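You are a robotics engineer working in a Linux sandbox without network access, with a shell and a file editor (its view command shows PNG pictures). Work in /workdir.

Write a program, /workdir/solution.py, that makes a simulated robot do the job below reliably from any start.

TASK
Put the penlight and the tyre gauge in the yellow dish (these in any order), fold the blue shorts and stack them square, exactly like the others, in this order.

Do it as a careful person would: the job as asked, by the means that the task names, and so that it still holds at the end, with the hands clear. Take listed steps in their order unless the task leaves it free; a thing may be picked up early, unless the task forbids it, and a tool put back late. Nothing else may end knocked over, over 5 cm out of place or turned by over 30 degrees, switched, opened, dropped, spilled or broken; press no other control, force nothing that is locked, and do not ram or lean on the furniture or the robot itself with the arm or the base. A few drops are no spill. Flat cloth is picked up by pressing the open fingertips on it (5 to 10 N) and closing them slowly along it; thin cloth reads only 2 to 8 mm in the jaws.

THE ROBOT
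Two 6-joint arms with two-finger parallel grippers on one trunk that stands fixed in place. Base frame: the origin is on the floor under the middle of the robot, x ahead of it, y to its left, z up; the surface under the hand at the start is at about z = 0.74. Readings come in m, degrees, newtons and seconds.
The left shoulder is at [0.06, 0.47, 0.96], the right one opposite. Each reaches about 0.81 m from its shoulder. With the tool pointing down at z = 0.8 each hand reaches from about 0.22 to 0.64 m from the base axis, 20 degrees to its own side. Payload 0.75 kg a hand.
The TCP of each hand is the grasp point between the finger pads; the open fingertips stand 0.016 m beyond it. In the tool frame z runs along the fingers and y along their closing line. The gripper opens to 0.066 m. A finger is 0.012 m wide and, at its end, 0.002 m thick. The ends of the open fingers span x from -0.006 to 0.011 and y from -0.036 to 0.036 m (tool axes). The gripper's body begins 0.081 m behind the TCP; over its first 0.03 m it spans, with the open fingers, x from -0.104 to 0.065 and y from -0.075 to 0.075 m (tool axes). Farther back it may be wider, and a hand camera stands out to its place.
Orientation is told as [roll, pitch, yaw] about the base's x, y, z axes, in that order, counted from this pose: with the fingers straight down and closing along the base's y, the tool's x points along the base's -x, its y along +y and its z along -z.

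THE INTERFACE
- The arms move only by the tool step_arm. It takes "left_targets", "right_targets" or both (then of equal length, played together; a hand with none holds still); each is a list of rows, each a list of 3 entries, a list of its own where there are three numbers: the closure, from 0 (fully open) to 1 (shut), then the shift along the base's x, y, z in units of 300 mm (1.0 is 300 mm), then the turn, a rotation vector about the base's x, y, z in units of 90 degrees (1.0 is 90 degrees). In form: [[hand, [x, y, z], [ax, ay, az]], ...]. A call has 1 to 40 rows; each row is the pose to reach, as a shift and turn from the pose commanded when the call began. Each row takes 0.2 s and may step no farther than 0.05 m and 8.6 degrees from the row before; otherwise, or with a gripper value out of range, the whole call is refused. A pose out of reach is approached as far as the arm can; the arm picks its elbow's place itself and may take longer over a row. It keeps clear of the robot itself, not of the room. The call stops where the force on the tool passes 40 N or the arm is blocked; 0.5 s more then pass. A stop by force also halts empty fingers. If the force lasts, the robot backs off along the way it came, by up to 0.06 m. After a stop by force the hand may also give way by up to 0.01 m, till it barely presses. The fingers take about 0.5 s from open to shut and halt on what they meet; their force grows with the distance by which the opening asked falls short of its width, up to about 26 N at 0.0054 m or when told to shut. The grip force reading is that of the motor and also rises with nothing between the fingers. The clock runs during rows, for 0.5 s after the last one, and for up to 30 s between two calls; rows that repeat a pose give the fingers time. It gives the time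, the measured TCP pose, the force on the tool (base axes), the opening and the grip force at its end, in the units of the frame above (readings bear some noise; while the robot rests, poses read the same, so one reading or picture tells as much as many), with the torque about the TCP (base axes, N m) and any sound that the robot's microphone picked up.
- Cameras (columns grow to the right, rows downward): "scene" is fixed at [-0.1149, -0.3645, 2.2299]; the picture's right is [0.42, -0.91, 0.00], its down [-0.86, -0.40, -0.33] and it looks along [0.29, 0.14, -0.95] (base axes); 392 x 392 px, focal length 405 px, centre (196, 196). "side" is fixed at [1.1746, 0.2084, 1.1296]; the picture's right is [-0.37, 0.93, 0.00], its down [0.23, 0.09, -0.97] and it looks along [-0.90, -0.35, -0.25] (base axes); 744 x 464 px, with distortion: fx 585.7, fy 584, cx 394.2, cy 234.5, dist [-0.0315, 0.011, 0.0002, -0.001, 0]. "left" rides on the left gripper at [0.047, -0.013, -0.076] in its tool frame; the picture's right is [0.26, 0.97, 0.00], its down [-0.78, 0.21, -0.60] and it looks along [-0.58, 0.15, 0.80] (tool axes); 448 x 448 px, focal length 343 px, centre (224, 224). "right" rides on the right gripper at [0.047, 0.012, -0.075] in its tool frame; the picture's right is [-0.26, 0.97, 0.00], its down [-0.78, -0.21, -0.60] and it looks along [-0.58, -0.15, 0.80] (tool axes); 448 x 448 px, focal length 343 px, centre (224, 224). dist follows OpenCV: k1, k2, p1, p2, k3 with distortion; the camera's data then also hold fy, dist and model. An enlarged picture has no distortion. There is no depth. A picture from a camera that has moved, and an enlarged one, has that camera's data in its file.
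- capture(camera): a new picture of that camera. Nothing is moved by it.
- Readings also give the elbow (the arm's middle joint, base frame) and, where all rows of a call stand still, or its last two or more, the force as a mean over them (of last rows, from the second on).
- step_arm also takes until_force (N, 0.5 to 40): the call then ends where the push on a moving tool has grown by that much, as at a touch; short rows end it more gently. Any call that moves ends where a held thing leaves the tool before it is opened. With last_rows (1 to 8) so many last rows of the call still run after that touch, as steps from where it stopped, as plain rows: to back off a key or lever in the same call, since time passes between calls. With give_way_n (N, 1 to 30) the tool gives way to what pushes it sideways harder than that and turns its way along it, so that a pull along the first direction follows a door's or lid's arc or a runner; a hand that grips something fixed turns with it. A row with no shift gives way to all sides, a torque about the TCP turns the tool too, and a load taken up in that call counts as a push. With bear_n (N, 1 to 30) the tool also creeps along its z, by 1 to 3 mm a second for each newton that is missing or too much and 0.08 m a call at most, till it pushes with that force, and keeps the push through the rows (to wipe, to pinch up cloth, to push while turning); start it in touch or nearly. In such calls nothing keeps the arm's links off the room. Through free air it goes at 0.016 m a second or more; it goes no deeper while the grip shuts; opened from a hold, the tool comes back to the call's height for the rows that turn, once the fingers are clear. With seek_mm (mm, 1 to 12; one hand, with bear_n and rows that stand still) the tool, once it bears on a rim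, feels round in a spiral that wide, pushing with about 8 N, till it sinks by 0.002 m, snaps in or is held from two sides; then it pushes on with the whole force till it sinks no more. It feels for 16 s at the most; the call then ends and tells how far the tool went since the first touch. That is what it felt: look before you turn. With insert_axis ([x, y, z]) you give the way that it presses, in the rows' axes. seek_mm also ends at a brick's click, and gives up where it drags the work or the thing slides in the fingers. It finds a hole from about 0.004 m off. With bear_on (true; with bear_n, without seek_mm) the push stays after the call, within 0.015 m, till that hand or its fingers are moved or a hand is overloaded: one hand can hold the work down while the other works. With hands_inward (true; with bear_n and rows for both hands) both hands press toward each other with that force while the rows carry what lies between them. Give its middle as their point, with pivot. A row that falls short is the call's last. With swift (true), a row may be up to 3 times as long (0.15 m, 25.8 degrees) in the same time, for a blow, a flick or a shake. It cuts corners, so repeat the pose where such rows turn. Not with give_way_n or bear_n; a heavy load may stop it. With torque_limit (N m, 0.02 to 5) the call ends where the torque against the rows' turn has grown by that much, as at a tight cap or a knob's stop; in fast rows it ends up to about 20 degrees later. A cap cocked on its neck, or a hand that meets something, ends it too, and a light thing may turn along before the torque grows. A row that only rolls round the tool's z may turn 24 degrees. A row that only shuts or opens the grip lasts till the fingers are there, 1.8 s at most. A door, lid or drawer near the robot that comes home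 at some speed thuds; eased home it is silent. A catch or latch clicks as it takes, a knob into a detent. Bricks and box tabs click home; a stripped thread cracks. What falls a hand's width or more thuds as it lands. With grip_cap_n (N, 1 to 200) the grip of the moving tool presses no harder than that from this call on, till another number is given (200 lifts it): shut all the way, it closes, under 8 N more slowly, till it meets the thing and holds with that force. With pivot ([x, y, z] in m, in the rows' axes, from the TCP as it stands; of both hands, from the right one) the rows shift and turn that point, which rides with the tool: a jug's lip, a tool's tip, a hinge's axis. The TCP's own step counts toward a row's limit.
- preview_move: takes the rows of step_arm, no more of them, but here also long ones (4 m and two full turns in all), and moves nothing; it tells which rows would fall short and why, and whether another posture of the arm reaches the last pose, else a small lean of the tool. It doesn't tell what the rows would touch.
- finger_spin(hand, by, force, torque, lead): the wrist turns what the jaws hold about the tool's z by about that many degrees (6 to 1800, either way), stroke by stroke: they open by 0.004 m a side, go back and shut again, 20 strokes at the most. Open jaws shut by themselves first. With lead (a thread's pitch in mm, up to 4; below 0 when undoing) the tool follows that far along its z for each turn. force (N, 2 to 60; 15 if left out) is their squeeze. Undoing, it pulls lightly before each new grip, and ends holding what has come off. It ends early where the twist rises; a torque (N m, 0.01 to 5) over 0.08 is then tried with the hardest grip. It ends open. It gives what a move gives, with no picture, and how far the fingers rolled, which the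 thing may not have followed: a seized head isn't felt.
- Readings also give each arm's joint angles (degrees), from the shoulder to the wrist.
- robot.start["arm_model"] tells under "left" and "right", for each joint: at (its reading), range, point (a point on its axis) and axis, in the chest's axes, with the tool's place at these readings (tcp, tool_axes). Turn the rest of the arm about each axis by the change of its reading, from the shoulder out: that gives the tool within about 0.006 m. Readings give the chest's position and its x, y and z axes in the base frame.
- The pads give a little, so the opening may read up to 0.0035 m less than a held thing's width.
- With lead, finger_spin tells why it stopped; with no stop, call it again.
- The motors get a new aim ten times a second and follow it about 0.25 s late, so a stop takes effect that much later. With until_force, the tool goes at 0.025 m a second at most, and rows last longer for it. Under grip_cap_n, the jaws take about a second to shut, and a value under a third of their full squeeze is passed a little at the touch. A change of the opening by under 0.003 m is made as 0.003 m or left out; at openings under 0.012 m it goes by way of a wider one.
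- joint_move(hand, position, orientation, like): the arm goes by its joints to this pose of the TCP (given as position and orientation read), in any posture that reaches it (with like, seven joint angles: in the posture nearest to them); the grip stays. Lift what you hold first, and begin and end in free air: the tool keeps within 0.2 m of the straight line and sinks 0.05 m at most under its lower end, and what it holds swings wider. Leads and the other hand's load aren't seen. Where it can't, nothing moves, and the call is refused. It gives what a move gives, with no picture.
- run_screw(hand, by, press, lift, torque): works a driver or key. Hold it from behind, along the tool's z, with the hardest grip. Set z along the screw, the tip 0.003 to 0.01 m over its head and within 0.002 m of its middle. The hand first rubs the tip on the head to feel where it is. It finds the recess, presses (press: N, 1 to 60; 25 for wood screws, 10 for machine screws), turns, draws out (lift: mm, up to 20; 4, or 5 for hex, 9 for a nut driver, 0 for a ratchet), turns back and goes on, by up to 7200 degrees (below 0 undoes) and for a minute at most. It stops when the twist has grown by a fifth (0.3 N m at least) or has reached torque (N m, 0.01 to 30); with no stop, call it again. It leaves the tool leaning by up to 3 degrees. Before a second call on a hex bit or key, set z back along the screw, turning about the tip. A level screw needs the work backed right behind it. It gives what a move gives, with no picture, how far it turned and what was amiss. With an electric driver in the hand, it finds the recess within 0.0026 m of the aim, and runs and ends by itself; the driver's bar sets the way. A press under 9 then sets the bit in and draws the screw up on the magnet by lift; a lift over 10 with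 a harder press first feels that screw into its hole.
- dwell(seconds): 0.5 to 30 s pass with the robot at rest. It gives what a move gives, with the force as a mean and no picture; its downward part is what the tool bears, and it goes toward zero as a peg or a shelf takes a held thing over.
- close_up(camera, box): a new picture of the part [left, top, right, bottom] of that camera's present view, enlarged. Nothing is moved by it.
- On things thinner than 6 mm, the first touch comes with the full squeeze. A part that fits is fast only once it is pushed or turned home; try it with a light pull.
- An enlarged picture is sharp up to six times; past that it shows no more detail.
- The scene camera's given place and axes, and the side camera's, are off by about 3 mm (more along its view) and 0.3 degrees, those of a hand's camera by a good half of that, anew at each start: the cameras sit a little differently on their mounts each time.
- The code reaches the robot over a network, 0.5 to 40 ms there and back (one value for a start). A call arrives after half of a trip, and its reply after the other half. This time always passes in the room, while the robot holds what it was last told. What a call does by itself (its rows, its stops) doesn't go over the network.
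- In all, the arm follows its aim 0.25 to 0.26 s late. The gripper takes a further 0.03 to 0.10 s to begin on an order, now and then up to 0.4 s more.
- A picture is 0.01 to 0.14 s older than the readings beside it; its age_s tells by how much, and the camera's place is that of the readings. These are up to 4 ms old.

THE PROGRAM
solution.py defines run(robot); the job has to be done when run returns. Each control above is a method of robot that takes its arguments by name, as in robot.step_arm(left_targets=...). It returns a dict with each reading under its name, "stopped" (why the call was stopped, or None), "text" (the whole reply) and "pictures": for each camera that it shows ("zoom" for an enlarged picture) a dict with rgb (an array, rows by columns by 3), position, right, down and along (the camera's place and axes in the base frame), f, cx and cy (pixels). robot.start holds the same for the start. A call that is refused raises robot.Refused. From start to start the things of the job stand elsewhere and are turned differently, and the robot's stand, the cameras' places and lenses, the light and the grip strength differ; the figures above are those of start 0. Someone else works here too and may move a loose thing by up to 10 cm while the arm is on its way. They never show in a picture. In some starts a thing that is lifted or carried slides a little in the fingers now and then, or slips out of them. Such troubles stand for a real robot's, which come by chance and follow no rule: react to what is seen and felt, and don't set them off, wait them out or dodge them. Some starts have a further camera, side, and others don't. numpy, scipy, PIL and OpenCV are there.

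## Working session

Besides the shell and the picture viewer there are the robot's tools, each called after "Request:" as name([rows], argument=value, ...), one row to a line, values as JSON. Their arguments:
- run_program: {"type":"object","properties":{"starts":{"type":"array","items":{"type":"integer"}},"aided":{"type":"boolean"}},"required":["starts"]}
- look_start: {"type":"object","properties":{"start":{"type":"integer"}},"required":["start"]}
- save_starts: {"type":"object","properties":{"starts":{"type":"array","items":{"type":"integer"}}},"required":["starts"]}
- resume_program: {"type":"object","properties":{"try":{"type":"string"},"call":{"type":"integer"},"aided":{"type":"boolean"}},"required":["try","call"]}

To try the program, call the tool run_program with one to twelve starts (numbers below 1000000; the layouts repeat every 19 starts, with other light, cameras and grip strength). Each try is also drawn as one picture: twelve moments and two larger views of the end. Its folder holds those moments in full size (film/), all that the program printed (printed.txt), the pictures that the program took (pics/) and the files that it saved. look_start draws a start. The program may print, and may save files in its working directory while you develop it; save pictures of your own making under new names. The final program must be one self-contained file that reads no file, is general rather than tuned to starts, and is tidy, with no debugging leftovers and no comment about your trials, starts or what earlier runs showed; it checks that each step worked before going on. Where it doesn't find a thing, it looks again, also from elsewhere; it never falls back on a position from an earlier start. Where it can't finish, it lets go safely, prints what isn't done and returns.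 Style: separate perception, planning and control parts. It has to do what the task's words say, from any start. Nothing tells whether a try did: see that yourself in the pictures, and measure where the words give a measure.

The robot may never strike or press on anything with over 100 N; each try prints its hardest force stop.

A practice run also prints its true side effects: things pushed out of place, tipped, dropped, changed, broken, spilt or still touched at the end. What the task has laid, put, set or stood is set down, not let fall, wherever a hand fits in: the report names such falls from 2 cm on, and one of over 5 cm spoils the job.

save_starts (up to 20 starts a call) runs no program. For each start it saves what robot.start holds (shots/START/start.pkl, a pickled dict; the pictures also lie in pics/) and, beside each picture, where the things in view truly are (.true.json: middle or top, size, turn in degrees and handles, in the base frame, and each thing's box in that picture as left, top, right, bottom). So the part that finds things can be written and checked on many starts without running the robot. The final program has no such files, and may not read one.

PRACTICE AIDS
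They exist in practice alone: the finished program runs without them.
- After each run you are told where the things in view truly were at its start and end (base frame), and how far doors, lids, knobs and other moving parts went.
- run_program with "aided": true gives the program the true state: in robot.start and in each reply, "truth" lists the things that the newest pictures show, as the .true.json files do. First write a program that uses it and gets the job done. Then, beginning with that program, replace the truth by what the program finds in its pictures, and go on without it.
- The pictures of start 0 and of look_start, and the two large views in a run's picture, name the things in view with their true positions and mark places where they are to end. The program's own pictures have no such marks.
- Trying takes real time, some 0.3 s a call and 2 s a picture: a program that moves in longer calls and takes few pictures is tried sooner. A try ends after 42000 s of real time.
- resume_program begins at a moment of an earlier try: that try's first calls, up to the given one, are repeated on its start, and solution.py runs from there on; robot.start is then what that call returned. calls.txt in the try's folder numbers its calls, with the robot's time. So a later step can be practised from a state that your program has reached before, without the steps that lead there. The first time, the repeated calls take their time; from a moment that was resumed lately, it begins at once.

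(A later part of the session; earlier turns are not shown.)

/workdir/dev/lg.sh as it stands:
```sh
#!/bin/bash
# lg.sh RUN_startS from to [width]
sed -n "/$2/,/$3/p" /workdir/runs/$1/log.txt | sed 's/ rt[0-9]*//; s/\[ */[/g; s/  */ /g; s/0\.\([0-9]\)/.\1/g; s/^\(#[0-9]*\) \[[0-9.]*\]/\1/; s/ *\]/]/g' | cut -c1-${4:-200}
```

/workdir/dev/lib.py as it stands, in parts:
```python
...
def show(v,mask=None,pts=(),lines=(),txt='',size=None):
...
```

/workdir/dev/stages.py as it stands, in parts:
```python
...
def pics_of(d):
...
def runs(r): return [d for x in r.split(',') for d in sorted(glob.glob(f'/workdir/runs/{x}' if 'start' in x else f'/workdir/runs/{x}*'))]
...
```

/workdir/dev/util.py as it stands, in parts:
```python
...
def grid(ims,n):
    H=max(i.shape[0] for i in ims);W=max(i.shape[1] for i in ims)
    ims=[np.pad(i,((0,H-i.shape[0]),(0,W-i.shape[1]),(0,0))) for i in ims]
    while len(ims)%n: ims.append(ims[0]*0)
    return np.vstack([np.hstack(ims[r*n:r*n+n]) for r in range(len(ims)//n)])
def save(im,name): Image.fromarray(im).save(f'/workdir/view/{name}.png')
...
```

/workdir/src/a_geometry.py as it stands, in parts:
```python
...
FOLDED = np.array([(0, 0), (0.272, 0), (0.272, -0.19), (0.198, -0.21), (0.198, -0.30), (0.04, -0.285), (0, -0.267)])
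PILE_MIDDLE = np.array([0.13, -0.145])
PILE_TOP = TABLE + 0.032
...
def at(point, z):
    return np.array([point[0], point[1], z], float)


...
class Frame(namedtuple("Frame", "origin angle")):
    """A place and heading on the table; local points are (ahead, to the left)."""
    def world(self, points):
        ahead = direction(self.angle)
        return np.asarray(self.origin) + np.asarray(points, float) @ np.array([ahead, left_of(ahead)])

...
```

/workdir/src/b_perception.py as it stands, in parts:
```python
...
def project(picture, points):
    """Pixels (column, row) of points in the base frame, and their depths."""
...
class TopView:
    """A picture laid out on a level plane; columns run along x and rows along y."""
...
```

Request:
run_program(starts=[95,96,97,98,99,100,102,104,105,108,111,113], aided=true)

```text
start 95: the program ran to its end; ended at 408 s after 279 calls; force stops 0; side effects: none; picture: runs/028_start95/film.png
truly, at the start (base frame, m): penlight middle [0.282, 0.1, 0.751], turned -90.0 degrees; yellow dish inside top [0.32, -0.67, 0.744], turned -90.0 degrees; tyre gauge middle [0.343, 0.278, 0.749], turned -22.0 degrees; blue shorts middle [0.521, 0.103, 0.777], its own corners (two of the hem, then the upper outer ends) [[0.509, 0.058, 0.745], [0.639, 0.064, 0.745], [0.64, 0.168, 0.75], [0.493, 0.197, 0.746]], the middle of its top edge [0.597, 0.122, 0.745], 18% lying open; grey laundry tray middle [0.542, 0.109, 0.762], turned -1.0 degrees
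truly, at the end (base frame, m): penlight middle [0.298, -0.629, 0.766], turned 95.0 degrees; yellow dish inside top [0.32, -0.669, 0.744], turned -90.0 degrees; tyre gauge middle [0.342, -0.63, 0.762], turned 96.0 degrees; blue shorts middle [0.329, 0.024, 0.76], its own corners (two of the hem, then the upper outer ends) [[0.214, -0.112, 0.702], [0.231, 0.136, 0.747], [0.314, -0.117, 0.761], [0.351, 0.014, 0.743]], the middle of its top edge [0.342, -0.12, 0.753], 26% lying open; yellow dish middle [0.32, -0.669, 0.752], turned -90.0 degrees
Not done: the shorts are not folded and stacked (the waistband is not found).
Not done: the tray is not back in its place (the tray does not slide to its place).

start 96: the program ran to its end; ended at 545 s after 354 calls; force stops 0; side effects: none; picture: runs/028_start96/film.png
truly, at the start (base frame, m): penlight middle [0.301, 0.319, 0.751], turned 115.0 degrees; yellow dish inside top [0.27, -0.32, 0.744], turned -90.0 degrees; tyre gauge middle [0.29, 0.574, 0.749], turned 156.0 degrees; blue shorts middle [0.513, 0.505, 0.777], its own corners (two of the hem, then the upper outer ends) [[0.5, 0.46, 0.745], [0.63, 0.462, 0.745], [0.635, 0.566, 0.75], [0.488, 0.6, 0.746]], the middle of its top edge [0.59, 0.521, 0.745], 18% lying open; grey laundry tray middle [0.534, 0.51, 0.762], turned -3.0 degrees; yellow dish middle [0.27, -0.32, 0.752], turned -90.0 degrees; folded blue shorts middle [0.534, -0.274, 0.764], turned -92.0 degrees
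truly, at the end (base frame, m): penlight middle [0.256, -0.313, 0.755], turned 80.0 degrees; yellow dish inside top [0.272, -0.319, 0.744], turned -91.0 degrees; tyre gauge middle [0.29, -0.311, 0.753], turned 84.0 degrees; blue shorts middle [0.359, 0.011, 0.76], its own corners (two of the hem, then the upper outer ends) [[0.36, -0.037, 0.741], [0.351, 0.332, 0.753], [0.32, -0.08, 0.818], [0.43, -0.013, 0.742]], the middle of its top edge [0.463, -0.105, 0.786], 31% lying open
Not done: the shorts are not folded and stacked (the waistband is not found).

start 97: the program ran to its end; ended at 523 s after 357 calls; force stops 0; side effects: none; picture: runs/028_start97/film.png
truly, at the start (base frame, m): penlight middle [0.461, 0.478, 0.751], turned 80.0 degrees; yellow dish inside top [0.42, -0.37, 0.744], turned -90.0 degrees; tyre gauge middle [0.399, 0.481, 0.749], turned -108.0 degrees; blue shorts middle [0.644, 0.415, 0.777], its own corners (two of the hem, then the upper outer ends) [[0.632, 0.37, 0.745], [0.762, 0.375, 0.745], [0.764, 0.48, 0.75], [0.617, 0.51, 0.746]], the middle of its top edge [0.72, 0.434, 0.745], 18% lying open
truly, at the end (base frame, m): penlight middle [0.398, -0.376, 0.755], turned -93.0 degrees; yellow dish inside top [0.42, -0.37, 0.744], turned -90.0 degrees; tyre gauge middle [0.432, -0.361, 0.753], turned 87.0 degrees; blue shorts middle [0.575, -0.403, 0.786], its own corners (two of the hem, then the upper outer ends) [[0.615, -0.547, 0.773], [0.474, -0.49, 0.742], [0.682, -0.45, 0.803], [0.693, -0.428, 0.779]], the middle of its top edge [0.664, -0.289, 0.785], 22% lying open
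Not done: the shorts are not folded and stacked (the left hand does not reach [ 0.45 -0.24  0.76]).
Not done: the pile is not back in its place (the pile is not to be seen).
Not done: the tray is not back in its place (the tray does not slide to its place).

start 98: the program ran to its end; ended at 231 s after 202 calls; force stops 0; side effects: none; picture: runs/028_start98/film.png
truly, at the start (base frame, m): penlight middle [0.283, 0.304, 0.751], turned 177.0 degrees; yellow dish inside top [0.27, -0.52, 0.744], turned -90.0 degrees; tyre gauge middle [0.39, 0.041, 0.749], turned -26.0 degrees; blue shorts middle [0.49, 0.247, 0.777], its own corners (two of the hem, then the upper outer ends) [[0.488, 0.2, 0.745], [0.614, 0.232, 0.745], [0.594, 0.335, 0.75], [0.444, 0.333, 0.746]], the middle of its top edge [0.561, 0.28, 0.745], 18% lying open; grey laundry tray middle [0.509, 0.257, 0.762], turned 10.0 degrees
truly, at the end (base frame, m): penlight middle [0.253, -0.53, 0.755], turned -89.0 degrees; yellow dish inside top [0.27, -0.52, 0.744], turned -90.0 degrees; tyre gauge middle [0.287, -0.514, 0.753], turned 88.0 degrees; blue shorts middle [0.713, 0.407, 0.777], its own corners (two of the hem, then the upper outer ends) [[0.707, 0.361, 0.745], [0.838, 0.388, 0.745], [0.822, 0.49, 0.75], [0.67, 0.497, 0.746]], the middle of its top edge [0.786, 0.437, 0.745], 18% lying open; yellow dish middle [0.27, -0.52, 0.752], turned -90.0 degrees
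Not done: the shorts are not folded and stacked (the tray does not slide to its place).
Not done: the tray is not back in its place (the tray does not slide to its place).

start 99: the program ran to its end; ended at 435 s after 293 calls; force stops 0; side effects: none; picture: runs/028_start99/film.png
truly, at the start (base frame, m): penlight middle [0.353, 0.516, 0.751], turned 118.0 degrees; yellow dish inside top [0.37, -0.42, 0.744], turned -90.0 degrees; tyre gauge middle [0.527, 0.224, 0.749], turned -26.0 degrees; blue shorts middle [0.59, 0.456, 0.777], its own corners (two of the hem, then the upper outer ends) [[0.587, 0.41, 0.745], [0.714, 0.441, 0.745], [0.694, 0.544, 0.75], [0.544, 0.543, 0.746]], the middle of its top edge [0.661, 0.489, 0.745], 18% lying open; grey laundry tray middle [0.609, 0.466, 0.762], turned 10.0 degrees
truly, at the end (base frame, m): penlight middle [0.347, -0.414, 0.755], turned 94.0 degrees; yellow dish inside top [0.369, -0.42, 0.744], turned -90.0 degrees; tyre gauge middle [0.381, -0.427, 0.753], turned -86.0 degrees; blue shorts middle [0.396, 0.081, 0.756], its own corners (two of the hem, then the upper outer ends) [[0.5, -0.007, 0.742], [0.425, 0.029, 0.742], [0.371, 0.347, 0.779], [0.291, 0.076, 0.742]], the middle of its top edge [0.302, 0.205, 0.764], 34% lying open
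Not done: the shorts are not folded and stacked (the waistband is not found).

start 100: the program ran to its end; ended at 404 s after 290 calls; force stops 1, the hardest at 49 N; side effects: none; picture: runs/028_start100/film.png
truly, at the start (base frame, m): penlight middle [0.288, 0.385, 0.751], turned 64.0 degrees; yellow dish inside top [0.27, -0.42, 0.744], turned -90.0 degrees; tyre gauge middle [0.374, 0.292, 0.749], turned 168.0 degrees; blue shorts middle [0.468, 0.465, 0.777], its own corners (two of the hem, then the upper outer ends) [[0.458, 0.42, 0.745], [0.588, 0.431, 0.745], [0.585, 0.535, 0.75], [0.437, 0.558, 0.746]], the middle of its top edge [0.543, 0.487, 0.745], 18% lying open; yellow dish middle [0.27, -0.42, 0.752], turned -90.0 degrees; folded blue shorts middle [0.504, -0.313, 0.764], turned -65.0 degrees; folded blue shorts middle [0.487, -0.301, 0.748], turned -68.0 degrees; grey laundry tray middle [0.489, 0.472, 0.762], turned 1.0 degrees
truly, at the end (base frame, m): penlight middle [0.252, -0.431, 0.755], turned -93.0 degrees; yellow dish inside top [0.27, -0.42, 0.744], turned -90.0 degrees; tyre gauge middle [0.286, -0.416, 0.753], turned 87.0 degrees; blue shorts middle [0.371, 0.085, 0.758], its own corners (two of the hem, then the upper outer ends) [[0.364, -0.194, 0.75], [0.342, -0.129, 0.742], [0.369, 0.256, 0.741], [0.359, 0.183, 0.742]], the middle of its top edge [0.381, 0.325, 0.765], 37% lying open; yellow dish middle [0.27, -0.42, 0.752], turned -90.0 degrees
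Not done: the shorts are not folded and stacked (the waistband is not found).

start 102: the program ran to its end; ended at 589 s after 396 calls; force stops 0; side effects: shorts finds was pushed out of place; picture: runs/028_start102/film.png
truly, at the start (base frame, m): penlight middle [0.384, 0.471, 0.751], turned -126.0 degrees; yellow dish inside top [0.37, -0.52, 0.744], turned -90.0 degrees; tyre gauge middle [0.381, 0.287, 0.749], turned 149.0 degrees; blue shorts middle [0.6, 0.296, 0.777], its own corners (two of the hem, then the upper outer ends) [[0.58, 0.254, 0.745], [0.709, 0.236, 0.745], [0.73, 0.338, 0.75], [0.59, 0.394, 0.746]], the middle of its top edge [0.678, 0.3, 0.745], 18% lying open
truly, at the end (base frame, m): penlight middle [0.312, -0.582, 0.755], turned -101.0 degrees; yellow dish inside top [0.336, -0.572, 0.744], turned -105.0 degrees; tyre gauge middle [0.347, -0.587, 0.753], turned -98.0 degrees; blue shorts middle [0.608, 0.041, 0.756], its own corners (two of the hem, then the upper outer ends) [[0.502, 0.103, 0.744], [0.586, 0.193, 0.758], [0.724, -0.203, 0.741], [0.598, 0.055, 0.801]], the middle of its top edge [0.638, -0.114, 0.761], 30% lying open; yellow dish middle [0.336, -0.572, 0.752], turned -105.0 degrees
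Not done: the shorts are not folded and stacked (the shorts do not lie flat).
Not done: the tray is not back in its place (the tray does not slide to its place).

start 104: the program ran to its end; ended at 751 s after 521 calls; force stops 0; side effects: work shorts pile was pushed out of place; picture: runs/028_start104/film.png
truly, at the start (base frame, m): penlight middle [0.248, 0.442, 0.751], turned -69.0 degrees; yellow dish inside top [0.27, -0.42, 0.744], turned -90.0 degrees; tyre gauge middle [0.27, 0.209, 0.749], turned -80.0 degrees; blue shorts middle [0.475, 0.473, 0.777], its own corners (two of the hem, then the upper outer ends) [[0.458, 0.43, 0.745], [0.588, 0.419, 0.745], [0.603, 0.522, 0.75], [0.46, 0.57, 0.746]], the middle of its top edge [0.553, 0.482, 0.745], 18% lying open; grey laundry tray middle [0.497, 0.476, 0.762], turned -9.0 degrees
truly, at the end (base frame, m): penlight middle [0.253, -0.424, 0.755], turned -88.0 degrees; yellow dish inside top [0.27, -0.42, 0.744], turned -90.0 degrees; tyre gauge middle [0.286, -0.421, 0.753], turned -88.0 degrees; blue shorts middle [0.505, -0.316, 0.781], its own corners (two of the hem, then the upper outer ends) [[0.7, -0.362, 0.753], [0.384, -0.446, 0.761], [0.398, -0.392, 0.802], [0.644, -0.322, 0.778]], the middle of its top edge [0.536, -0.452, 0.774], 32% lying open; yellow dish middle [0.27, -0.42, 0.752], turned -90.0 degrees
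Not done: the shorts are not folded and stacked (the pile does not slide to its place).
Not done: the pile is not back in its place (the pile is not to be seen).

start 105: the program ran to its end; ended at 616 s after 393 calls; force stops 0; side effects: none; picture: runs/028_start105/film.png
truly, at the start (base frame, m): penlight middle [0.364, 0.427, 0.751], turned 51.0 degrees; yellow dish inside top [0.37, -0.52, 0.744], turned -90.0 degrees; tyre gauge middle [0.414, 0.131, 0.749], turned 51.0 degrees; blue shorts middle [0.558, 0.367, 0.777], its own corners (two of the hem, then the upper outer ends) [[0.541, 0.324, 0.745], [0.672, 0.316, 0.745], [0.683, 0.42, 0.75], [0.54, 0.464, 0.746]], the middle of its top edge [0.635, 0.378, 0.745], 18% lying open; grey laundry tray middle [0.579, 0.371, 0.762], turned -7.0 degrees
truly, at the end (base frame, m): penlight middle [0.348, -0.508, 0.755], turned 93.0 degrees; yellow dish inside top [0.37, -0.52, 0.744], turned -90.0 degrees; tyre gauge middle [0.382, -0.524, 0.753], turned -88.0 degrees; blue shorts middle [0.626, -0.076, 0.756], its own corners (two of the hem, then the upper outer ends) [[0.565, -0.234, 0.741], [0.719, -0.207, 0.751], [0.754, 0.138, 0.742], [0.683, -0.144, 0.743]], the middle of its top edge [0.705, -0.006, 0.746], 36% lying open; yellow dish middle [0.37, -0.52, 0.752], turned -90.0 degrees
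Not done: the shorts are not folded and stacked (the shorts do not lie flat).

start 108: the program ran to its end; ended at 418 s after 338 calls; force stops 0; side effects: work shorts on the floor; picture: runs/028_start108/film.png
truly, at the start (base frame, m): penlight middle [0.425, 0.517, 0.751], turned -106.0 degrees; yellow dish inside top [0.42, -0.37, 0.744], turned -90.0 degrees; tyre gauge middle [0.37, 0.393, 0.749], turned 66.0 degrees; blue shorts middle [0.624, 0.47, 0.777], its own corners (two of the hem, then the upper outer ends) [[0.609, 0.426, 0.745], [0.74, 0.422, 0.745], [0.748, 0.526, 0.75], [0.603, 0.566, 0.746]], the middle of its top edge [0.701, 0.483, 0.745], 18% lying open; grey laundry tray middle [0.645, 0.475, 0.762], turned -6.0 degrees
truly, at the end (base frame, m): penlight middle [0.394, -0.366, 0.755], turned 82.0 degrees; yellow dish inside top [0.419, -0.37, 0.744], turned -90.0 degrees; tyre gauge middle [0.428, -0.379, 0.753], turned -89.0 degrees; blue shorts middle [0.296, 0.024, 0.02], its own corners (two of the hem, then the upper outer ends) [[0.326, 0.249, 0.001], [0.335, -0.222, 0.001], [0.269, -0.14, 0.038], [0.18, 0.19, 0.031]], the middle of its top edge [0.275, 0.035, 0.038], 31% lying open
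Not done: the shorts are not folded and stacked (the shorts are not to be seen).

start 111: the program ran to its end; ended at 319 s after 226 calls; force stops 0; side effects: none; picture: runs/028_start111/film.png
truly, at the start (base frame, m): penlight middle [0.319, 0.287, 0.751], turned 78.0 degrees; yellow dish inside top [0.32, -0.47, 0.744], turned -90.0 degrees; tyre gauge middle [0.319, 0.458, 0.749], turned 155.0 degrees; blue shorts middle [0.55, 0.32, 0.777], its own corners (two of the hem, then the upper outer ends) [[0.558, 0.274, 0.745], [0.674, 0.333, 0.745], [0.632, 0.429, 0.75], [0.486, 0.394, 0.746]], the middle of its top edge [0.612, 0.368, 0.745], 18% lying open; grey laundry tray middle [0.567, 0.334, 0.762], turned 23.0 degrees
truly, at the end (base frame, m): penlight middle [0.297, -0.479, 0.755], turned -89.0 degrees; yellow dish inside top [0.319, -0.47, 0.744], turned -90.0 degrees; tyre gauge middle [0.33, -0.475, 0.753], turned -90.0 degrees; blue shorts middle [0.389, 0.022, 0.76], its own corners (two of the hem, then the upper outer ends) [[0.381, 0.262, 0.765], [0.47, -0.126, 0.742], [0.364, -0.048, 0.742], [0.342, 0.034, 0.742]], the middle of its top edge [0.384, -0.029, 0.743], 31% lying open; yellow dish middle [0.319, -0.47, 0.752], turned -90.0 degrees
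Not done: the shorts are not folded and stacked (the waistband is not found).

start 113: the program ran to its end; ended at 423 s after 301 calls; force stops 1, the hardest at 50 N; side effects: none; picture: runs/028_start113/film.png
truly, at the start (base frame, m): penlight middle [0.245, 0.14, 0.751], turned 156.0 degrees; yellow dish inside top [0.27, -0.62, 0.744], turned -90.0 degrees; tyre gauge middle [0.244, 0.372, 0.749], turned 61.0 degrees; blue shorts middle [0.448, 0.265, 0.777], its own corners (two of the hem, then the upper outer ends) [[0.432, 0.221, 0.745], [0.563, 0.217, 0.745], [0.572, 0.321, 0.75], [0.427, 0.361, 0.746]], the middle of its top edge [0.525, 0.278, 0.745], 18% lying open; grey laundry tray middle [0.469, 0.269, 0.762], turned -6.0 degrees
truly, at the end (base frame, m): penlight middle [0.254, -0.629, 0.755], turned -85.0 degrees; yellow dish inside top [0.271, -0.62, 0.744], turned -90.0 degrees; tyre gauge middle [0.29, -0.62, 0.753], turned 95.0 degrees; blue shorts middle [0.31, 0.099, 0.76], its own corners (two of the hem, then the upper outer ends) [[0.306, 0.082, 0.784], [0.398, 0.169, 0.741], [0.254, -0.034, 0.753], [0.395, -0.053, 0.741]], the middle of its top edge [0.416, -0.054, 0.752], 26% lying open; yellow dish middle [0.271, -0.62, 0.752], turned -90.0 degrees
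Not done: the shorts are not folded and stacked (the right hand does not reach [0.44 0.13 0.76]).
```

```bash
cd /workdir; for s in 95 96 97 98 99 100 102 104 105 108 111 113; do echo "$s: $(grep -E '^(STAGE|SETBACK|Traceback)' runs/028_start$s/log.txt | sed 's/STAGE //; s/SETBACK /!!/' | tr '\n' ';')"; done; echo; dev/lg.sh 028_start98 'STAGE room' 'SETBACK' 170 | head -70
```

```text
95: room;corner;!!the waistband is not found;down;corner;!!the waistband is not found;down;!!the waistband is not found;push;pushed;!!the tray does not slide to its place;end;
96: room;corner;hung;line;halved;packed;fetched;stacked;!!the shorts do not lie square on the pile;off;down;corner;!!the waistband is not found;down;!!the waistband is not found;push;pushed;end;
97: room;corner;hung;line;halved;packed;fetched;stacked;!!the shorts do not lie square on the pile;off;!!the left hand does not reach [ 0.45 -0.24  0.76];push;!!the pile is not to be seen;!!the tray does not slide to its place;end;
98: room;!!the tray does not slide to its place;push;pushed;!!the tray does not slide to its place;end;
99: room;corner;hung;line;halved;packed;!!the shorts are not folded neatly;down;corner;!!the waistband is not found;down;!!the waistband is not found;push;pushed;end;
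100: room;corner;hung;!!the left hand does not reach [ 0.55 -0.04  0.76];down;corner;down;!!the waistband is not found;down;!!the waistband is not found;push;pushed;end;
102: room;corner;hung;line;halved;packed;fetched;stacked;!!the shorts do not lie square on the pile;off;down;corner;hung;!!the shorts do not lie flat;down;!!the shorts do not lie flat;push;pushed;!!the tray does not slide to its place;end;
104: room;corner;hung;!!the legs' ends are not caught;down;corner;hung;line;halved;packed;fetched;stacked;!!the shorts do not lie square on the pile;off;!!the pile does not slide to its place;push;!!the pile is not to be seen;end;
105: room;corner;hung;line;halved;packed;fetched;stacked;!!the shorts do not lie square on the pile;off;down;corner;hung;!!the shorts do not lie flat;down;!!the shorts do not lie flat;push;pushed;end;
108: room;corner;hung;!!the legs' ends are not caught;down;corner;!!the shorts are not to be seen;down;!!the shorts are not to be seen;push;pushed;end;
111: room;corner;!!the waistband is not found;down;corner;!!the waistband is not found;down;!!the waistband is not found;push;pushed;end;
113: room;corner;hung;line;halved;packed;!!the shorts are not folded neatly;down;corner;!!the right hand does not reach [0.44 0.13 0.76];down;!!the right hand does not reach [0.44 0.13 0.76];push;pushed;end;

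STAGE room
#130 capture scene
#131 close_up scene
 = find_tray Box(F([.509 .258] 1.2) .300x.227)
#132 capture scene
#133 close_up scene
 = find_tray Box(F([.509 .258] 1.2) .300x.227)
#134 hover<slide_tray | l [.359 .237 .847] e[-2 5 4] F[-2 4 1] o.0361 g0 y-79 t1
#135 lower<slide_tray | l [.363 .231 .819] e[-1 4 5] F[-2 1 1] o.0361 g0 y-80 t1
#136 lower<slide_tray | l [.364 .228 .791] e[2 1 8] F[0 -1 2] o.0361 g0 y-80 t1
#137 lower<slide_tray | l [.361 .23 .784] e[2 -1 7] F[1 -1 2] o.0361 g0 y-80 t1
#138 shut<slide_tray | l [.362 .231 .783] e[2 0 6] F[-1 0 8] o.0027 g27 y-79 t1
#139 slide_tray<fold_and_stack | l [.584 .396 .78] e[-6 -5 0] F[-8 -1 2] o.0027 g27 y-80 t2
#140 let_go<slide_tray | l [.585 .398 .781] e[-5 -3 1] F[-7 1 0] o.0277 g0 y-80 t2
#141 withdraw<let_go | l [.582 .399 .845] e[-8 -2 -25] F[-1 0 -2] o.0277 g0 y-80 t4
#142 park<look_at_tray | l [.112 .731 .999] e[2 1 -1] F[1 5 1] o.0277 g0 y44 t1
#143 capture scene cloth [[.707, .361, .745], [.838, .388, .745], [.822, .49, .75], [.67, .497, .746]] neck [.786, .437, .745] open .18 top .855
#144 close_up scene
 = find_tray Box(F([.693 .453] -82.5) .300x.227)
#145 hover<slide_tray | l [.665 .6 .839] e[-3 -1 -3] F[-2 -1 0] o.0365 g0 y7 t16
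#146 lower<slide_tray | l [.669 .601 .82] e[-3 0 -1] F[-4 0 1] o.0365 g0 y7 t16
#147 lower<slide_tray | l [.671 .602 .791] e[-1 0 3] F[1 1 1] o.0365 g0 y8 t16
#148 lower<slide_tray | l [.668 .601 .783] e[-2 0 1] F[1 1 1] o.0365 g0 y8 t16
#149 shut<slide_tray | l [.668 .601 .783] e[-2 0 0] F[-1 0 0] o.0 g18 y8 t16
#150 let_go<slide_tray | l [.668 .601 .782] e[-2 0 0] F[0 0 1] o.0251 g0 y8 t16
#151 withdraw<let_go | l [.648 .596 .845] e[-3 -3 -25] F[7 3 0] o.0251 g0 y8 t14
#152 park<look_at_tray | l [.111 .732 1.] e[1 2 0] F[1 4 0] o.0251 g0 y45 t1
#153 capture scene
#154 close_up scene
 = find_tray Box(F([.693 .453] -82.5) .300x.227)
#155 hover<slide_tray | l [.664 .6 .839] e[-5 -1 -3] F[-7 -1 1] o.0357 g0 y8 t15
#156 lower<slide_tray | l [.668 .601 .816] e[-5 -2 -5] F[-8 -1 0] o.0357 g0 y8 t15
#157 lower<slide_tray | l [.673 .602 .794] e[-1 -1 2] F[1 1 1] o.0357 g0 y7 t16
#158 lower<slide_tray | l [.667 .601 .782] e[-3 -2 -4] F[3 1 2] o.0357 g0 y7 t16
#159 shut<slide_tray | l [.667 .6 .782] e[-3 -2 -4] F[3 1 1] o.0 g22 y7 t16
#160 let_go<slide_tray | l [.667 .6 .78] e[-4 -2 -6] F[4 0 0] o.0251 g0 y7 t16
#161 withdraw<let_go | l [.649 .597 .848] e[-2 -3 -25] F[8 1 -2] o.0251 g0 y7 t15
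SETBACK the tray does not slide to its place
```

```bash
cd /workdir && for s in 96 97 99 102 104 105 113; do echo "== $s"; grep -E "= (measure_strip|cross_fold|measure_pack|overhang|plan_squaring)" runs/028_start$s/log.txt | tr -s ' ' | tr '\n' ';'; echo; done; python3 dev/stages.py 028_start96,028_start97,028_start99,028_start102,028_start104,028_start105,028_start113 250 6 halved:zoom:0 packed:zoom:0 stacked:zoom:0
```

```text
== 96
 = measure_strip (F([0.257 0.234] -93.4), 0.004); = cross_fold (0.264, 0.062); = measure_pack (Box(F([0.375 0.196] 6.6) 0.287x0.303), 0.006); = overhang 0.062 411 [-0.065 -0.301] [0.222 0.007];
== 97
 = measure_strip (F([0.355 0.226] -91.4), 0.005); = cross_fold (0.263, 0.085); = measure_pack (Box(F([0.487 0.201] 3.8) 0.282x0.279), 0.006); = overhang 0.057 458 [-0.06 -0.321] [ 0.061 -0.037];
== 99
 = measure_strip (F([0.301 0.237] -95.3), 0.003); = cross_fold (0.265, 0.050); = measure_pack (Box(F([0.438 0.207] 4.1) 0.340x0.316), 0.012);
== 102
 = measure_strip (F([0.301 0.226] -95.2), 0.007); = cross_fold (0.263, 0.085); = measure_pack (Box(F([0.451 0.2 ] 5.1) 0.304x0.301), 0.010); = overhang 0.065 675 [-0.068 -0.314] [0.26 0.012];
== 104
 = measure_strip (F([0.266 0.235] -94.8), 0.003); = cross_fold (0.265, 0.044); = measure_pack (Box(F([0.383 0.22 ] -0.7) 0.295x0.335), 0.013); = overhang 0.038 1031 [-0.04 -0.322] [0.302 0.042]; = plan_squaring [[0.328, -0.09], [0.334, -0.097]]; = overhang 0.038 1008 [-0.04 -0.322] [0.301 0.042]; = plan_squaring [[0.328, -0.09], [0.334, -0.097]]; = overhang 0.038 999 [-0.04 -0.322] [0.3 0.042]; = plan_squaring [[0.328, -0.09], [0.335, -0.101]]; = overhang 0.038 991 [-0.04 -0.322] [0.298 0.042];
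== 105
 = measure_strip (F([0.295 0.235] -90.8), 0.003); = cross_fold (0.263, 0.085); = measure_pack (Box(F([0.432 0.201] 12.9) 0.283x0.300), 0.005); = overhang 0.027 420 [-0.03 -0.31] [0.265 0.01 ]; = plan_squaring [[0.422, -0.14], [0.442, -0.137]]; = overhang 0.026 383 [-0.029 -0.31 ] [0.27 0.009]; = plan_squaring [[0.422, -0.14], [0.438, -0.138]]; = overhang 0.025 383 [-0.028 -0.31 ] [0.275 0.008]; = plan_squaring [[0.422, -0.14], [0.434, -0.138]]; = overhang 0.025 381 [-0.028 -0.31 ] [0.275 0.008];
== 113
 = measure_strip (F([0.259 0.231] -93.7), 0.002); = cross_fold (0.264, 0.074); = measure_pack (Box(F([0.368 0.221] -3.4) 0.300x0.343), 0.010);
```

View /workdir/view/a.png

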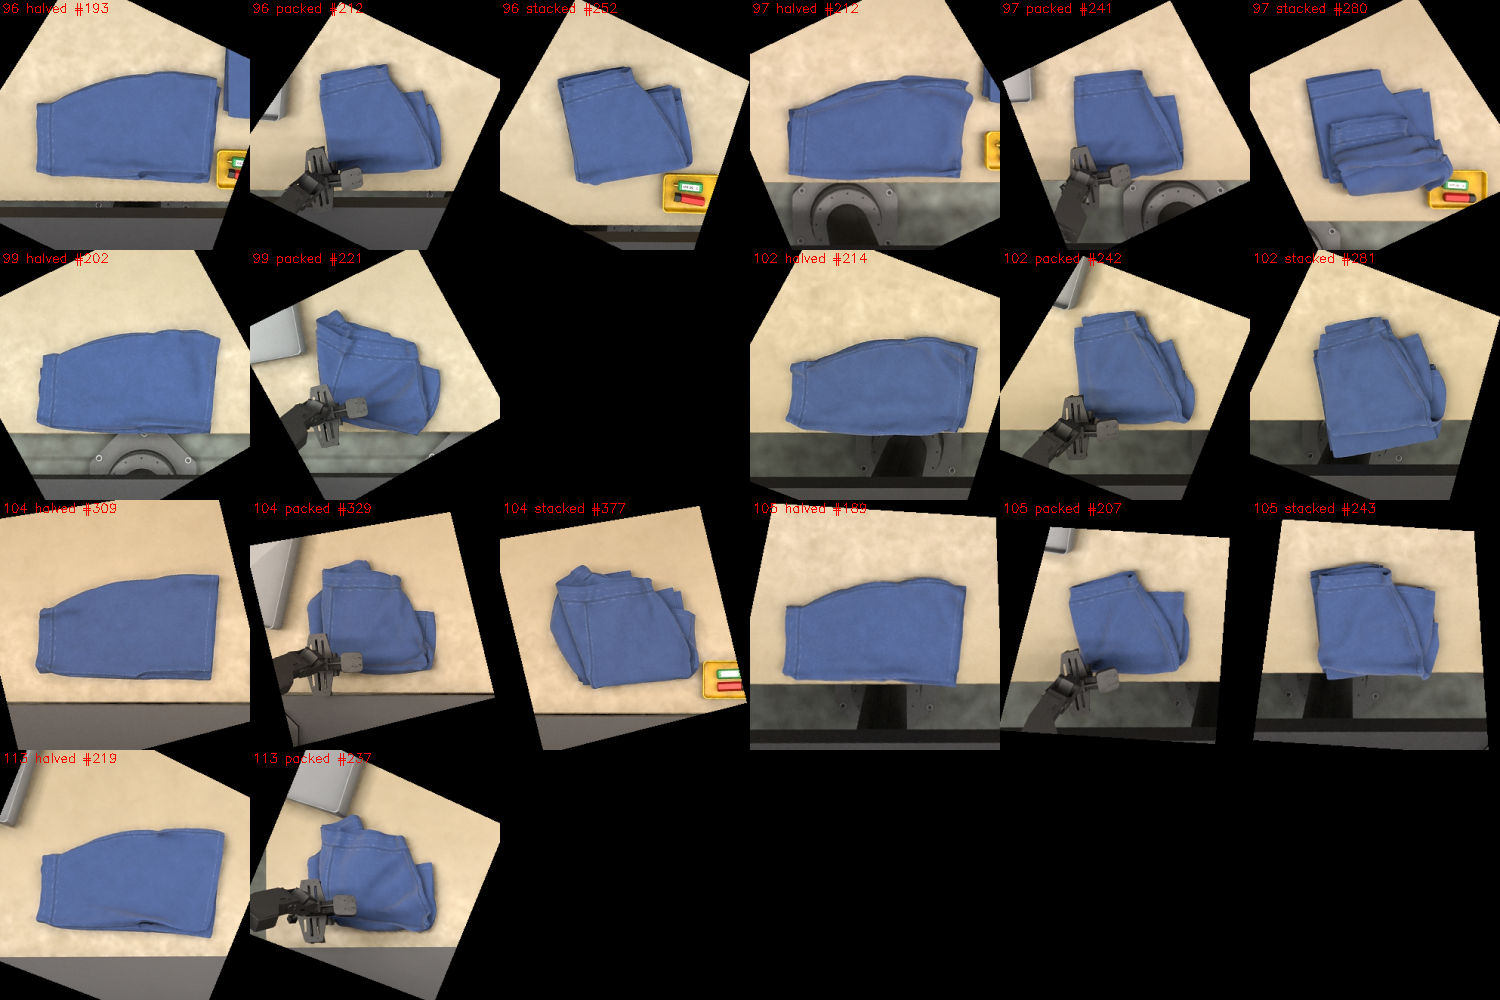

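```bash
cd /workdir && for s in 96 97 102 105; do echo "== $s"; grep -E "= pile" runs/028_start$s/log.txt | tr -s ' ' | tr '\n' ';'; echo;  dev/lg.sh 028_start$s 'STAGE fetched' 'overhang' 230 | grep -v -E "_bear|_roll|torque|park|press<" ; done
```

```text
== 96
 = pile F([ 0.409 -0.107] -3.6); = pile F([ 0.408 -0.107] -3.5); = pile F([ 0.412 -0.263] -1.9); = pile F([ 0.309 -0.034] 9.3); = pile F([ 0.298 -0.029] 12.8); = pile F([ 0.396 -0.264] 1.3); = pile F([ 0.396 -0.264] 1.2); = pile F([ 0.407 -0.115] -2.2);
STAGE fetched
#230 hover<lay_on_pile | r [.255 .089 .827] e[-4 -6 13] F[0 1 1] o.0558 g0 y-83 t11
 joints right [7.7, 54.7, .0, 59.0, .3, 54.1, 153.6]
 >> right hand OOR: row 8 (row 8: the arm would meet the robot's body; short by .016 m and .0 degrees)
#239 shut<pinch | r [.262 .101 .761] e[3 4 11] F[-1 -6 11] o.009 g18 y-83 t13
#240 pinch<lay_on_pile | r [.259 .097 .769] e[-3 -4 -16] F[-1 -4 -1] o.0083 g17 y-83 t10
#241 lay_on_pile<w | l [.305 .312 1.069] e[1 -2 -11] F[0 -2 -3] o.0047 g30 y-81 t2 | r [.31 .106 1.045] e[1 6 -35] F[0 0 -4] o.0083 g16 y-83 t31
#242 lay_on_pile<w | l [.526 -.007 1.098] e[-2 3 -12] F[-5 4 -4] o.0047 g29 y-73 t48 | r [.565 -.217 1.105] e[-1 5 -5] F[-8 -3 -6] o.0079 g16 y-75 t24
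#243 stretch<lay_on_pile | l [.527 -.006 1.074] e[1 -7 -36] F[6 -8 1] o.0047 g29 y-73 t47 | r [.568 -.225 1.101] e[0 9 -9] F[5 4 2] o.0079 g16 y-74 t24
#244 stretch<lay_on_pile | l [.52 -.001 1.073] e[-3 -13 -35] F[6 -12 1] o.0047 g30 y-73 t47 | r [.568 -.226 1.095] e[-3 19 -17] F[4 9 3] o.0079 g16 y-74 t24
#245 stretch<lay_on_pile | l [.521 -.001 1.078] e[-4 -10 -30] F[1 -5 -4] o.0047 g29 y-73 t48 | r [.568 -.226 1.094] e[-2 16 -17] F[5 8 2] o.0079 g16 y-74 t24
#246 lay<lay_on_pile | l [.654 .016 1.091] e[0 -4 -16] F[-6 2 -2] o.0047 g30 y-73 t73 | r [.689 -.2 1.094] e[-5 7 -13] F[-8 -1 -3] o.0079 g15 y-74 t53
#247 lay<lay_on_pile | l [.335 -.038 .806] e[5 0 4] F[1 -1 1] o.0047 g29 y-73 t2 | r [.373 -.261 .8] e[2 4 -2] F[5 6 3] o.0083 g16 y-75 t1
#248 lay_on_pile<w | l [.331 -.038 .802] e[6 0 4] F[4 -7 4] o.0047 g29 y-72 t1 | r [.369 -.263 .801] e[0 6 -3] F[4 8 0] o.0083 g16 y-75 t1
#249 release<lay_on_pile | l [.331 -.04 .801] e[6 -1 4] F[1 -1 0] o.0446 g0 y-72 t2 | r [.367 -.267 .799] e[-2 2 -5] F[1 2 -1] o.0454 g0 y-75 t1
#250 withdraw<release | l [.321 -.033 .848] e[-3 6 -30] F[1 0 -2] o.0446 g0 y-73 t2 | r [.362 -.27 .871] e[-7 -1 -13] F[-1 0 -2] o.0454 g0 y-74 t2
STAGE stacked
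== 97
 = pile F([ 0.55 -0.23] 0.0); = pile F([ 0.55 -0.23] 0.1); = pile F([ 0.555 -0.287] -3.9); = pile F([ 0.444 -0.033] 8.1); = pile F([ 0.44 -0.024] 10.5); = pile F([ 0.439 -0.022] 9.6); = pile F([ 0.509 -0.134] 1.4); = pile F([ 0.592 -0.196] -13.8); = pile F([ 0.591 -0.197] -13.1);
STAGE fetched
#259 hover<lay_on_pile | r [.373 .085 .818] e[-5 -5 7] F[-2 -5 0] o.0557 g0 y94 t31
#265 shut<pinch | r [.379 .093 .764] e[2 2 20] F[0 0 11] o.0084 g22 y96 t34
#266 pinch<lay_on_pile | r [.374 .086 .77] e[-5 -7 -20] F[0 4 -1] o.0082 g21 y96 t31
#267 lay_on_pile<w | l [.422 .298 1.074] e[2 -10 -6] F[0 0 -2] o.0055 g18 y-88 t2 | r [.425 .096 1.048] e[0 5 -32] F[0 1 -2] o.0079 g21 y96 t40
#268 lay_on_pile<w | l [.667 -.02 1.109] e[-1 -5 -1] F[-2 4 1] o.0055 g18 y-78 t88 | r [.708 -.223 1.109] e[-4 5 0] F[-8 -2 -3] o.0077 g20 y106 t57
 joints left [41.8, 6.1, .0, 18.6, -4.7, 17.3, -8.0]
 joints right [17.6, 39.6, .0, 37.9, 15.5, 47.6, -93.3]
 >> left hand OOR: row 12 (row 12: the arm is stretched; short by .003 m and 1.0 degrees)
#269 stretch<lay_on_pile | l [.669 -.019 1.047] e[4 -16 -63] F[5 -10 -8] o.0055 g18 y-79 t84 | r [.711 -.23 1.108] e[-3 10 -2] F[-9 0 -5] o.0079 g21 y107 t57
#270 stretch<lay_on_pile | l [.661 -.022 1.007] e[-2 -30 -100] F[-1 1 1] o.0055 g18 y-79 t81 | r [.707 -.221 1.097] e[-9 30 -17] F[2 2 -2] o.0079 g20 y108 t56
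 joints left [41.8, 56.9, .0, 4.2, -8.0, 9.8, 33.9]
 joints right [17.0, 4.6, .0, 37.8, 19.1, 49.0, -96.8]
 >> stopped in row 1 (left hand): the arm was blocked; the commanded pose is now the measured one
#271 lay<lay_on_pile | l [.631 -.037 .995] e[12 -15 -112] F[2 -6 0] o.0055 g18 y-80 t69 | r [.671 -.232 1.089] e[7 9 -18] F[-7 0 -6] o.0079 g21 y106 t44
 joints left [45.4, 56.4, .0, 35.4, -37.1, 24.8, -1.1]
 joints right [18.5, 36.7, .0, 4.2, 1.6, 6.0, -89.6]
 >> stopped in row 5 (left hand): the arm was blocked; the commanded pose is now the measured one
#272 lay<lay_on_pile | l [.628 -.024 1.069] e[9 -2 -38] F[4 -6 -2] o.0055 g18 y-78 t72 | r [.671 -.236 1.087] e[7 5 -20] F[7 5 2] o.0077 g20 y106 t44
#273 lay<lay_on_pile | l [.475 -.05 .816] e[4 3 14] F[-2 2 2] o.0053 g18 y-77 t26 | r [.519 -.268 .814] e[3 4 12] F[7 7 6] o.0079 g21 y107 t2
#274 lay_on_pile<w | l [.475 -.052 .807] e[7 4 19] F[-1 1 5] o.0053 g18 y-77 t26 | r [.518 -.268 .811] e[5 7 21] F[5 6 12] o.0082 g22 y107 t3
#275 lay_on_pile<w | l [.474 -.053 .804] e[10 4 21] F[4 -3 8] o.0053 g18 y-77 t27 | r [.518 -.268 .808] e[6 10 28] F[4 8 16] o.0084 g22 y107 t4
#276 lay_on_pile<w | l [.473 -.053 .802] e[11 4 21] F[7 -6 12] o.0055 g18 y-76 t27 | r [.518 -.268 .807] e[8 14 33] F[3 9 19] o.0084 g22 y107 t5
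#277 release<lay_on_pile | l [.469 -.051 .797] e[7 6 16] F[0 0 2] o.0454 g0 y-77 t26 | r [.515 -.275 .798] e[5 6 24] F[0 4 8] o.0451 g0 y107 t4
#278 withdraw<release | l [.455 -.022 .834] e[0 10 -22] F[5 -5 -1] o.0454 g0 y-77 t23 | r [.509 -.287 .85] e[-1 -6 -4] F[0 0 -1] o.0449 g0 y106 t1
STAGE stacked
== 102
 = pile F([ 0.467 -0.394] -4.1); = pile F([ 0.466 -0.394] -4.0); = pile F([ 0.271 -0.096] 15.8); = pile F([ 0.258 -0.032] 13.2); = pile F([ 0.593 -0.217] -42.2); = pile F([ 0.481 -0.363] -10.1); = pile F([ 0.466 -0.394] -5.2); = pile F([ 0.465 -0.395] -4.9);
STAGE fetched
#261 hover<lay_on_pile | r [.327 .107 .814] e[-4 -4 4] F[-3 -3 1] o.0562 g0 y95 t40
#267 shut<pinch | r [.337 .115 .764] e[4 3 19] F[0 -1 12] o.0084 g22 y98 t42
#268 pinch<lay_on_pile | r [.332 .108 .77] e[-5 -7 -19] F[3 5 -1] o.0072 g26 y98 t39
#269 lay_on_pile<w | l [.376 .317 1.065] e[0 -1 -15] F[0 0 -3] o.0057 g31 y-83 t3 | r [.382 .12 1.043] e[0 5 -37] F[0 -1 -3] o.0068 g29 y98 t40
#270 lay_on_pile<w | l [.479 -.009 1.099] e[-2 -1 -11] F[-5 4 -4] o.0057 g30 y-73 t39 | r [.518 -.205 1.112] e[-5 1 2] F[-8 -4 -6] o.0068 g29 y108 t13
#271 stretch<lay_on_pile | l [.478 -.006 1.076] e[0 -10 -33] F[6 -9 2] o.0057 g31 y-73 t37 | r [.523 -.213 1.107] e[-3 5 -4] F[4 5 2] o.0068 g29 y109 t12
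#272 stretch<lay_on_pile | l [.472 0. 1.075] e[-4 -15 -32] F[5 -13 2] o.0057 g31 y-74 t37 | r [.523 -.212 1.099] e[-6 17 -14] F[5 10 1] o.0068 g29 y110 t11
#273 stretch<lay_on_pile | l [.471 0. 1.08] e[-5 -11 -28] F[0 -4 -3] o.0057 g30 y-74 t38 | r [.522 -.212 1.099] e[-5 14 -13] F[0 6 -1] o.0068 g29 y110 t11
#274 lay<lay_on_pile | l [.662 .037 1.093] e[-2 -3 -14] F[-6 2 -1] o.0057 g31 y-73 t74 | r [.707 -.17 1.1] e[-4 4 -7] F[-9 -2 -2] o.0068 g28 y109 t62
#275 lay<lay_on_pile | l [.289 -.043 .805] e[6 0 3] F[5 -5 7] o.0061 g31 y-72 t21 | r [.33 -.252 .808] e[0 4 6] F[6 7 4] o.0068 g30 y108 t2
#276 lay_on_pile<w | l [.288 -.043 .804] e[11 -1 5] F[7 -5 11] o.0061 g32 y-72 t22 | r [.33 -.253 .806] e[1 8 10] F[4 9 8] o.0068 g30 y108 t2
#277 lay_on_pile<w | l [.285 -.044 .804] e[13 -2 7] F[11 -9 9] o.0061 g32 y-72 t22 | r [.33 -.254 .805] e[1 11 13] F[4 10 13] o.0068 g30 y108 t2
#278 release<lay_on_pile | l [.271 -.041 .798] e[-1 0 1] F[0 -1 1] o.0452 g0 y-73 t21 | r [.331 -.252 .806] e[2 13 14] F[-1 0 0] o.0448 g0 y108 t2
 joints left [66.4, 39.3, .0, 85.2, 5.5, 35.3, -1.1]
 joints right [37.8, 17.0, .0, 121.2, 2.8, 41.0, -72.4]
 >> right hand OOR: row 1 (row 1: the arm can't take that pose from this posture; short by .0 m and 3.0 degrees)
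#279 withdraw<release | l [.262 -.02 .855] e[-4 2 -18] F[2 -4 -1] o.0452 g0 y-72 t19 | r [.32 -.266 .866] e[-9 -1 -7] F[-1 0 -2] o.0448 g0 y108 t2
STAGE stacked
== 105
 = pile F([ 0.465 -0.385] -0.8); = pile F([ 0.464 -0.385] -0.8); = pile F([ 0.273 -0.011] 2.7); = pile F([ 0.272 -0.016] 8.4); = pile F([ 0.429 -0.403] 11.4); = pile F([ 0.453 -0.393] 0.3); = pile F([ 0.453 -0.393] 0.2);
STAGE fetched
#225 hover<lay_on_pile | r [.322 .095 .822] e[-5 -6 11] F[-1 -2 1] o.056 g0 y103 t36
#231 shut<pinch | r [.33 .106 .772] e[0 3 32] F[0 -1 13] o.0088 g26 y106 t39
#232 pinch<lay_on_pile | r [.322 .099 .784] e[-8 -7 -13] F[1 5 -2] o.0073 g27 y105 t35
#233 lay_on_pile<w | l [.376 .312 1.067] e[2 -1 -13] F[-1 0 -4] o.0046 g27 y-81 t3 | r [.371 .104 1.054] e[0 1 -26] F[0 0 -2] o.0063 g27 y106 t35
#234 lay_on_pile<w | l [.526 -.029 1.096] e[-5 0 -14] F[-5 4 -4] o.0046 g27 y-83 t53 | r [.52 -.235 1.119] e[-5 5 9] F[-7 -1 -6] o.0063 g27 y105 t14
#235 stretch<lay_on_pile | l [.526 -.032 1.073] e[-5 -14 -35] F[7 -12 2] o.0046 g27 y-83 t52 | r [.523 -.242 1.11] e[-2 10 -2] F[6 6 2] o.0063 g27 y106 t14
#236 stretch<lay_on_pile | l [.526 -.031 1.077] e[-5 -10 -32] F[-2 -1 -3] o.0046 g27 y-83 t52 | r [.523 -.241 1.108] e[-2 6 -3] F[-2 2 -4] o.0063 g26 y106 t14
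#237 lay<lay_on_pile | l [.608 -.034 1.092] e[-4 -4 -15] F[-4 3 -3] o.0046 g27 y-83 t73 | r [.602 -.24 1.113] e[-5 2 6] F[-1 1 0] o.0063 g27 y105 t28
#238 lay<lay_on_pile | l [.336 -.024 .803] e[5 -1 1] F[6 -8 6] o.0049 g26 y-82 t21 | r [.324 -.234 .82] e[-1 1 18] F[3 4 1] o.0066 g27 y105 t2
#239 lay_on_pile<w | l [.331 -.023 .802] e[6 -1 1] F[7 -10 6] o.0053 g27 y-82 t21 | r [.325 -.233 .805] e[-2 4 21] F[1 5 5] o.0066 g27 y105 t2
#240 release<lay_on_pile | l [.325 -.022 .799] e[0 0 -2] F[2 -2 3] o.0451 g0 y-82 t20 | r [.324 -.236 .802] e[-2 1 18] F[1 1 2] o.0444 g0 y105 t2
#241 withdraw<release | l [.323 0. .861] e[-2 2 -17] F[3 -4 0] o.0451 g0 y-82 t19 | r [.318 -.244 .867] e[-9 -7 3] F[-2 -1 -2] o.0448 g0 y105 t4
STAGE stacked
```

```bash
cd /workdir && cat > dev/t_stk.py <<'EOF'
exec(open('/workdir/dev/stages.py').read().split("if __name__")[0])
import ast
ims=[]; S=int(sys.argv[2])
for d in runs(sys.argv[1]):
    P=pics_of(d); Z=[q for q in P if q['stage']=='stacked' and q['cam']=='zoom']
    if not Z: continue
    a=[q for q in P if q['cam']=='zoom' and q['n']<Z[0]['n'] and '= pile' in q['next']][-1]
    m=re.search(r'F\(\[(.*?)\] (\S+)\)',a['next']); F=Frame(np.array([float(x) for x in m[1].split()]),float(m[2])); c=F.world(PILE_MIDDLE)
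    for q in ([Z[0],Z[-1]] if len(Z)>1 else Z):
        v=TopView(pic(q['file']),c,0.24,PILE_TOP+0.012,0.001); m=re.search(r'cloth (\[\[.*\]\]) neck (\[.*?\])',q['line'])
        ims.append(show(v,pts=[*np.array(ast.literal_eval(m[1])),np.array(ast.literal_eval(m[2]))] if m else (),lines=[F.world(FOLDED)],txt=f"{d.split('start')[1]} #{q['n']}",size=S))
    if len(sys.argv)>4:
      for q in [q for q in P if q['stage']=='stacked' and q['cam']=='side'][:1]:
        p=pic(q['file']); u=project(p,at(c,PILE_TOP))[0].astype(int); x0=int(np.clip(u[0]-150,0,p['rgb'].shape[1]-300)); y0=int(np.clip(u[1]-150,0,p['rgb'].shape[0]-300)); ims.append(cv2.resize(p['rgb'][y0:y0+300,x0:x0+300],(S,S)))
save(grid(ims,int(sys.argv[3])),'a')
EOF
python3 dev/t_stk.py 028_start96,028_start102,028_start105 480 3 side
```

```text
(no output)
```

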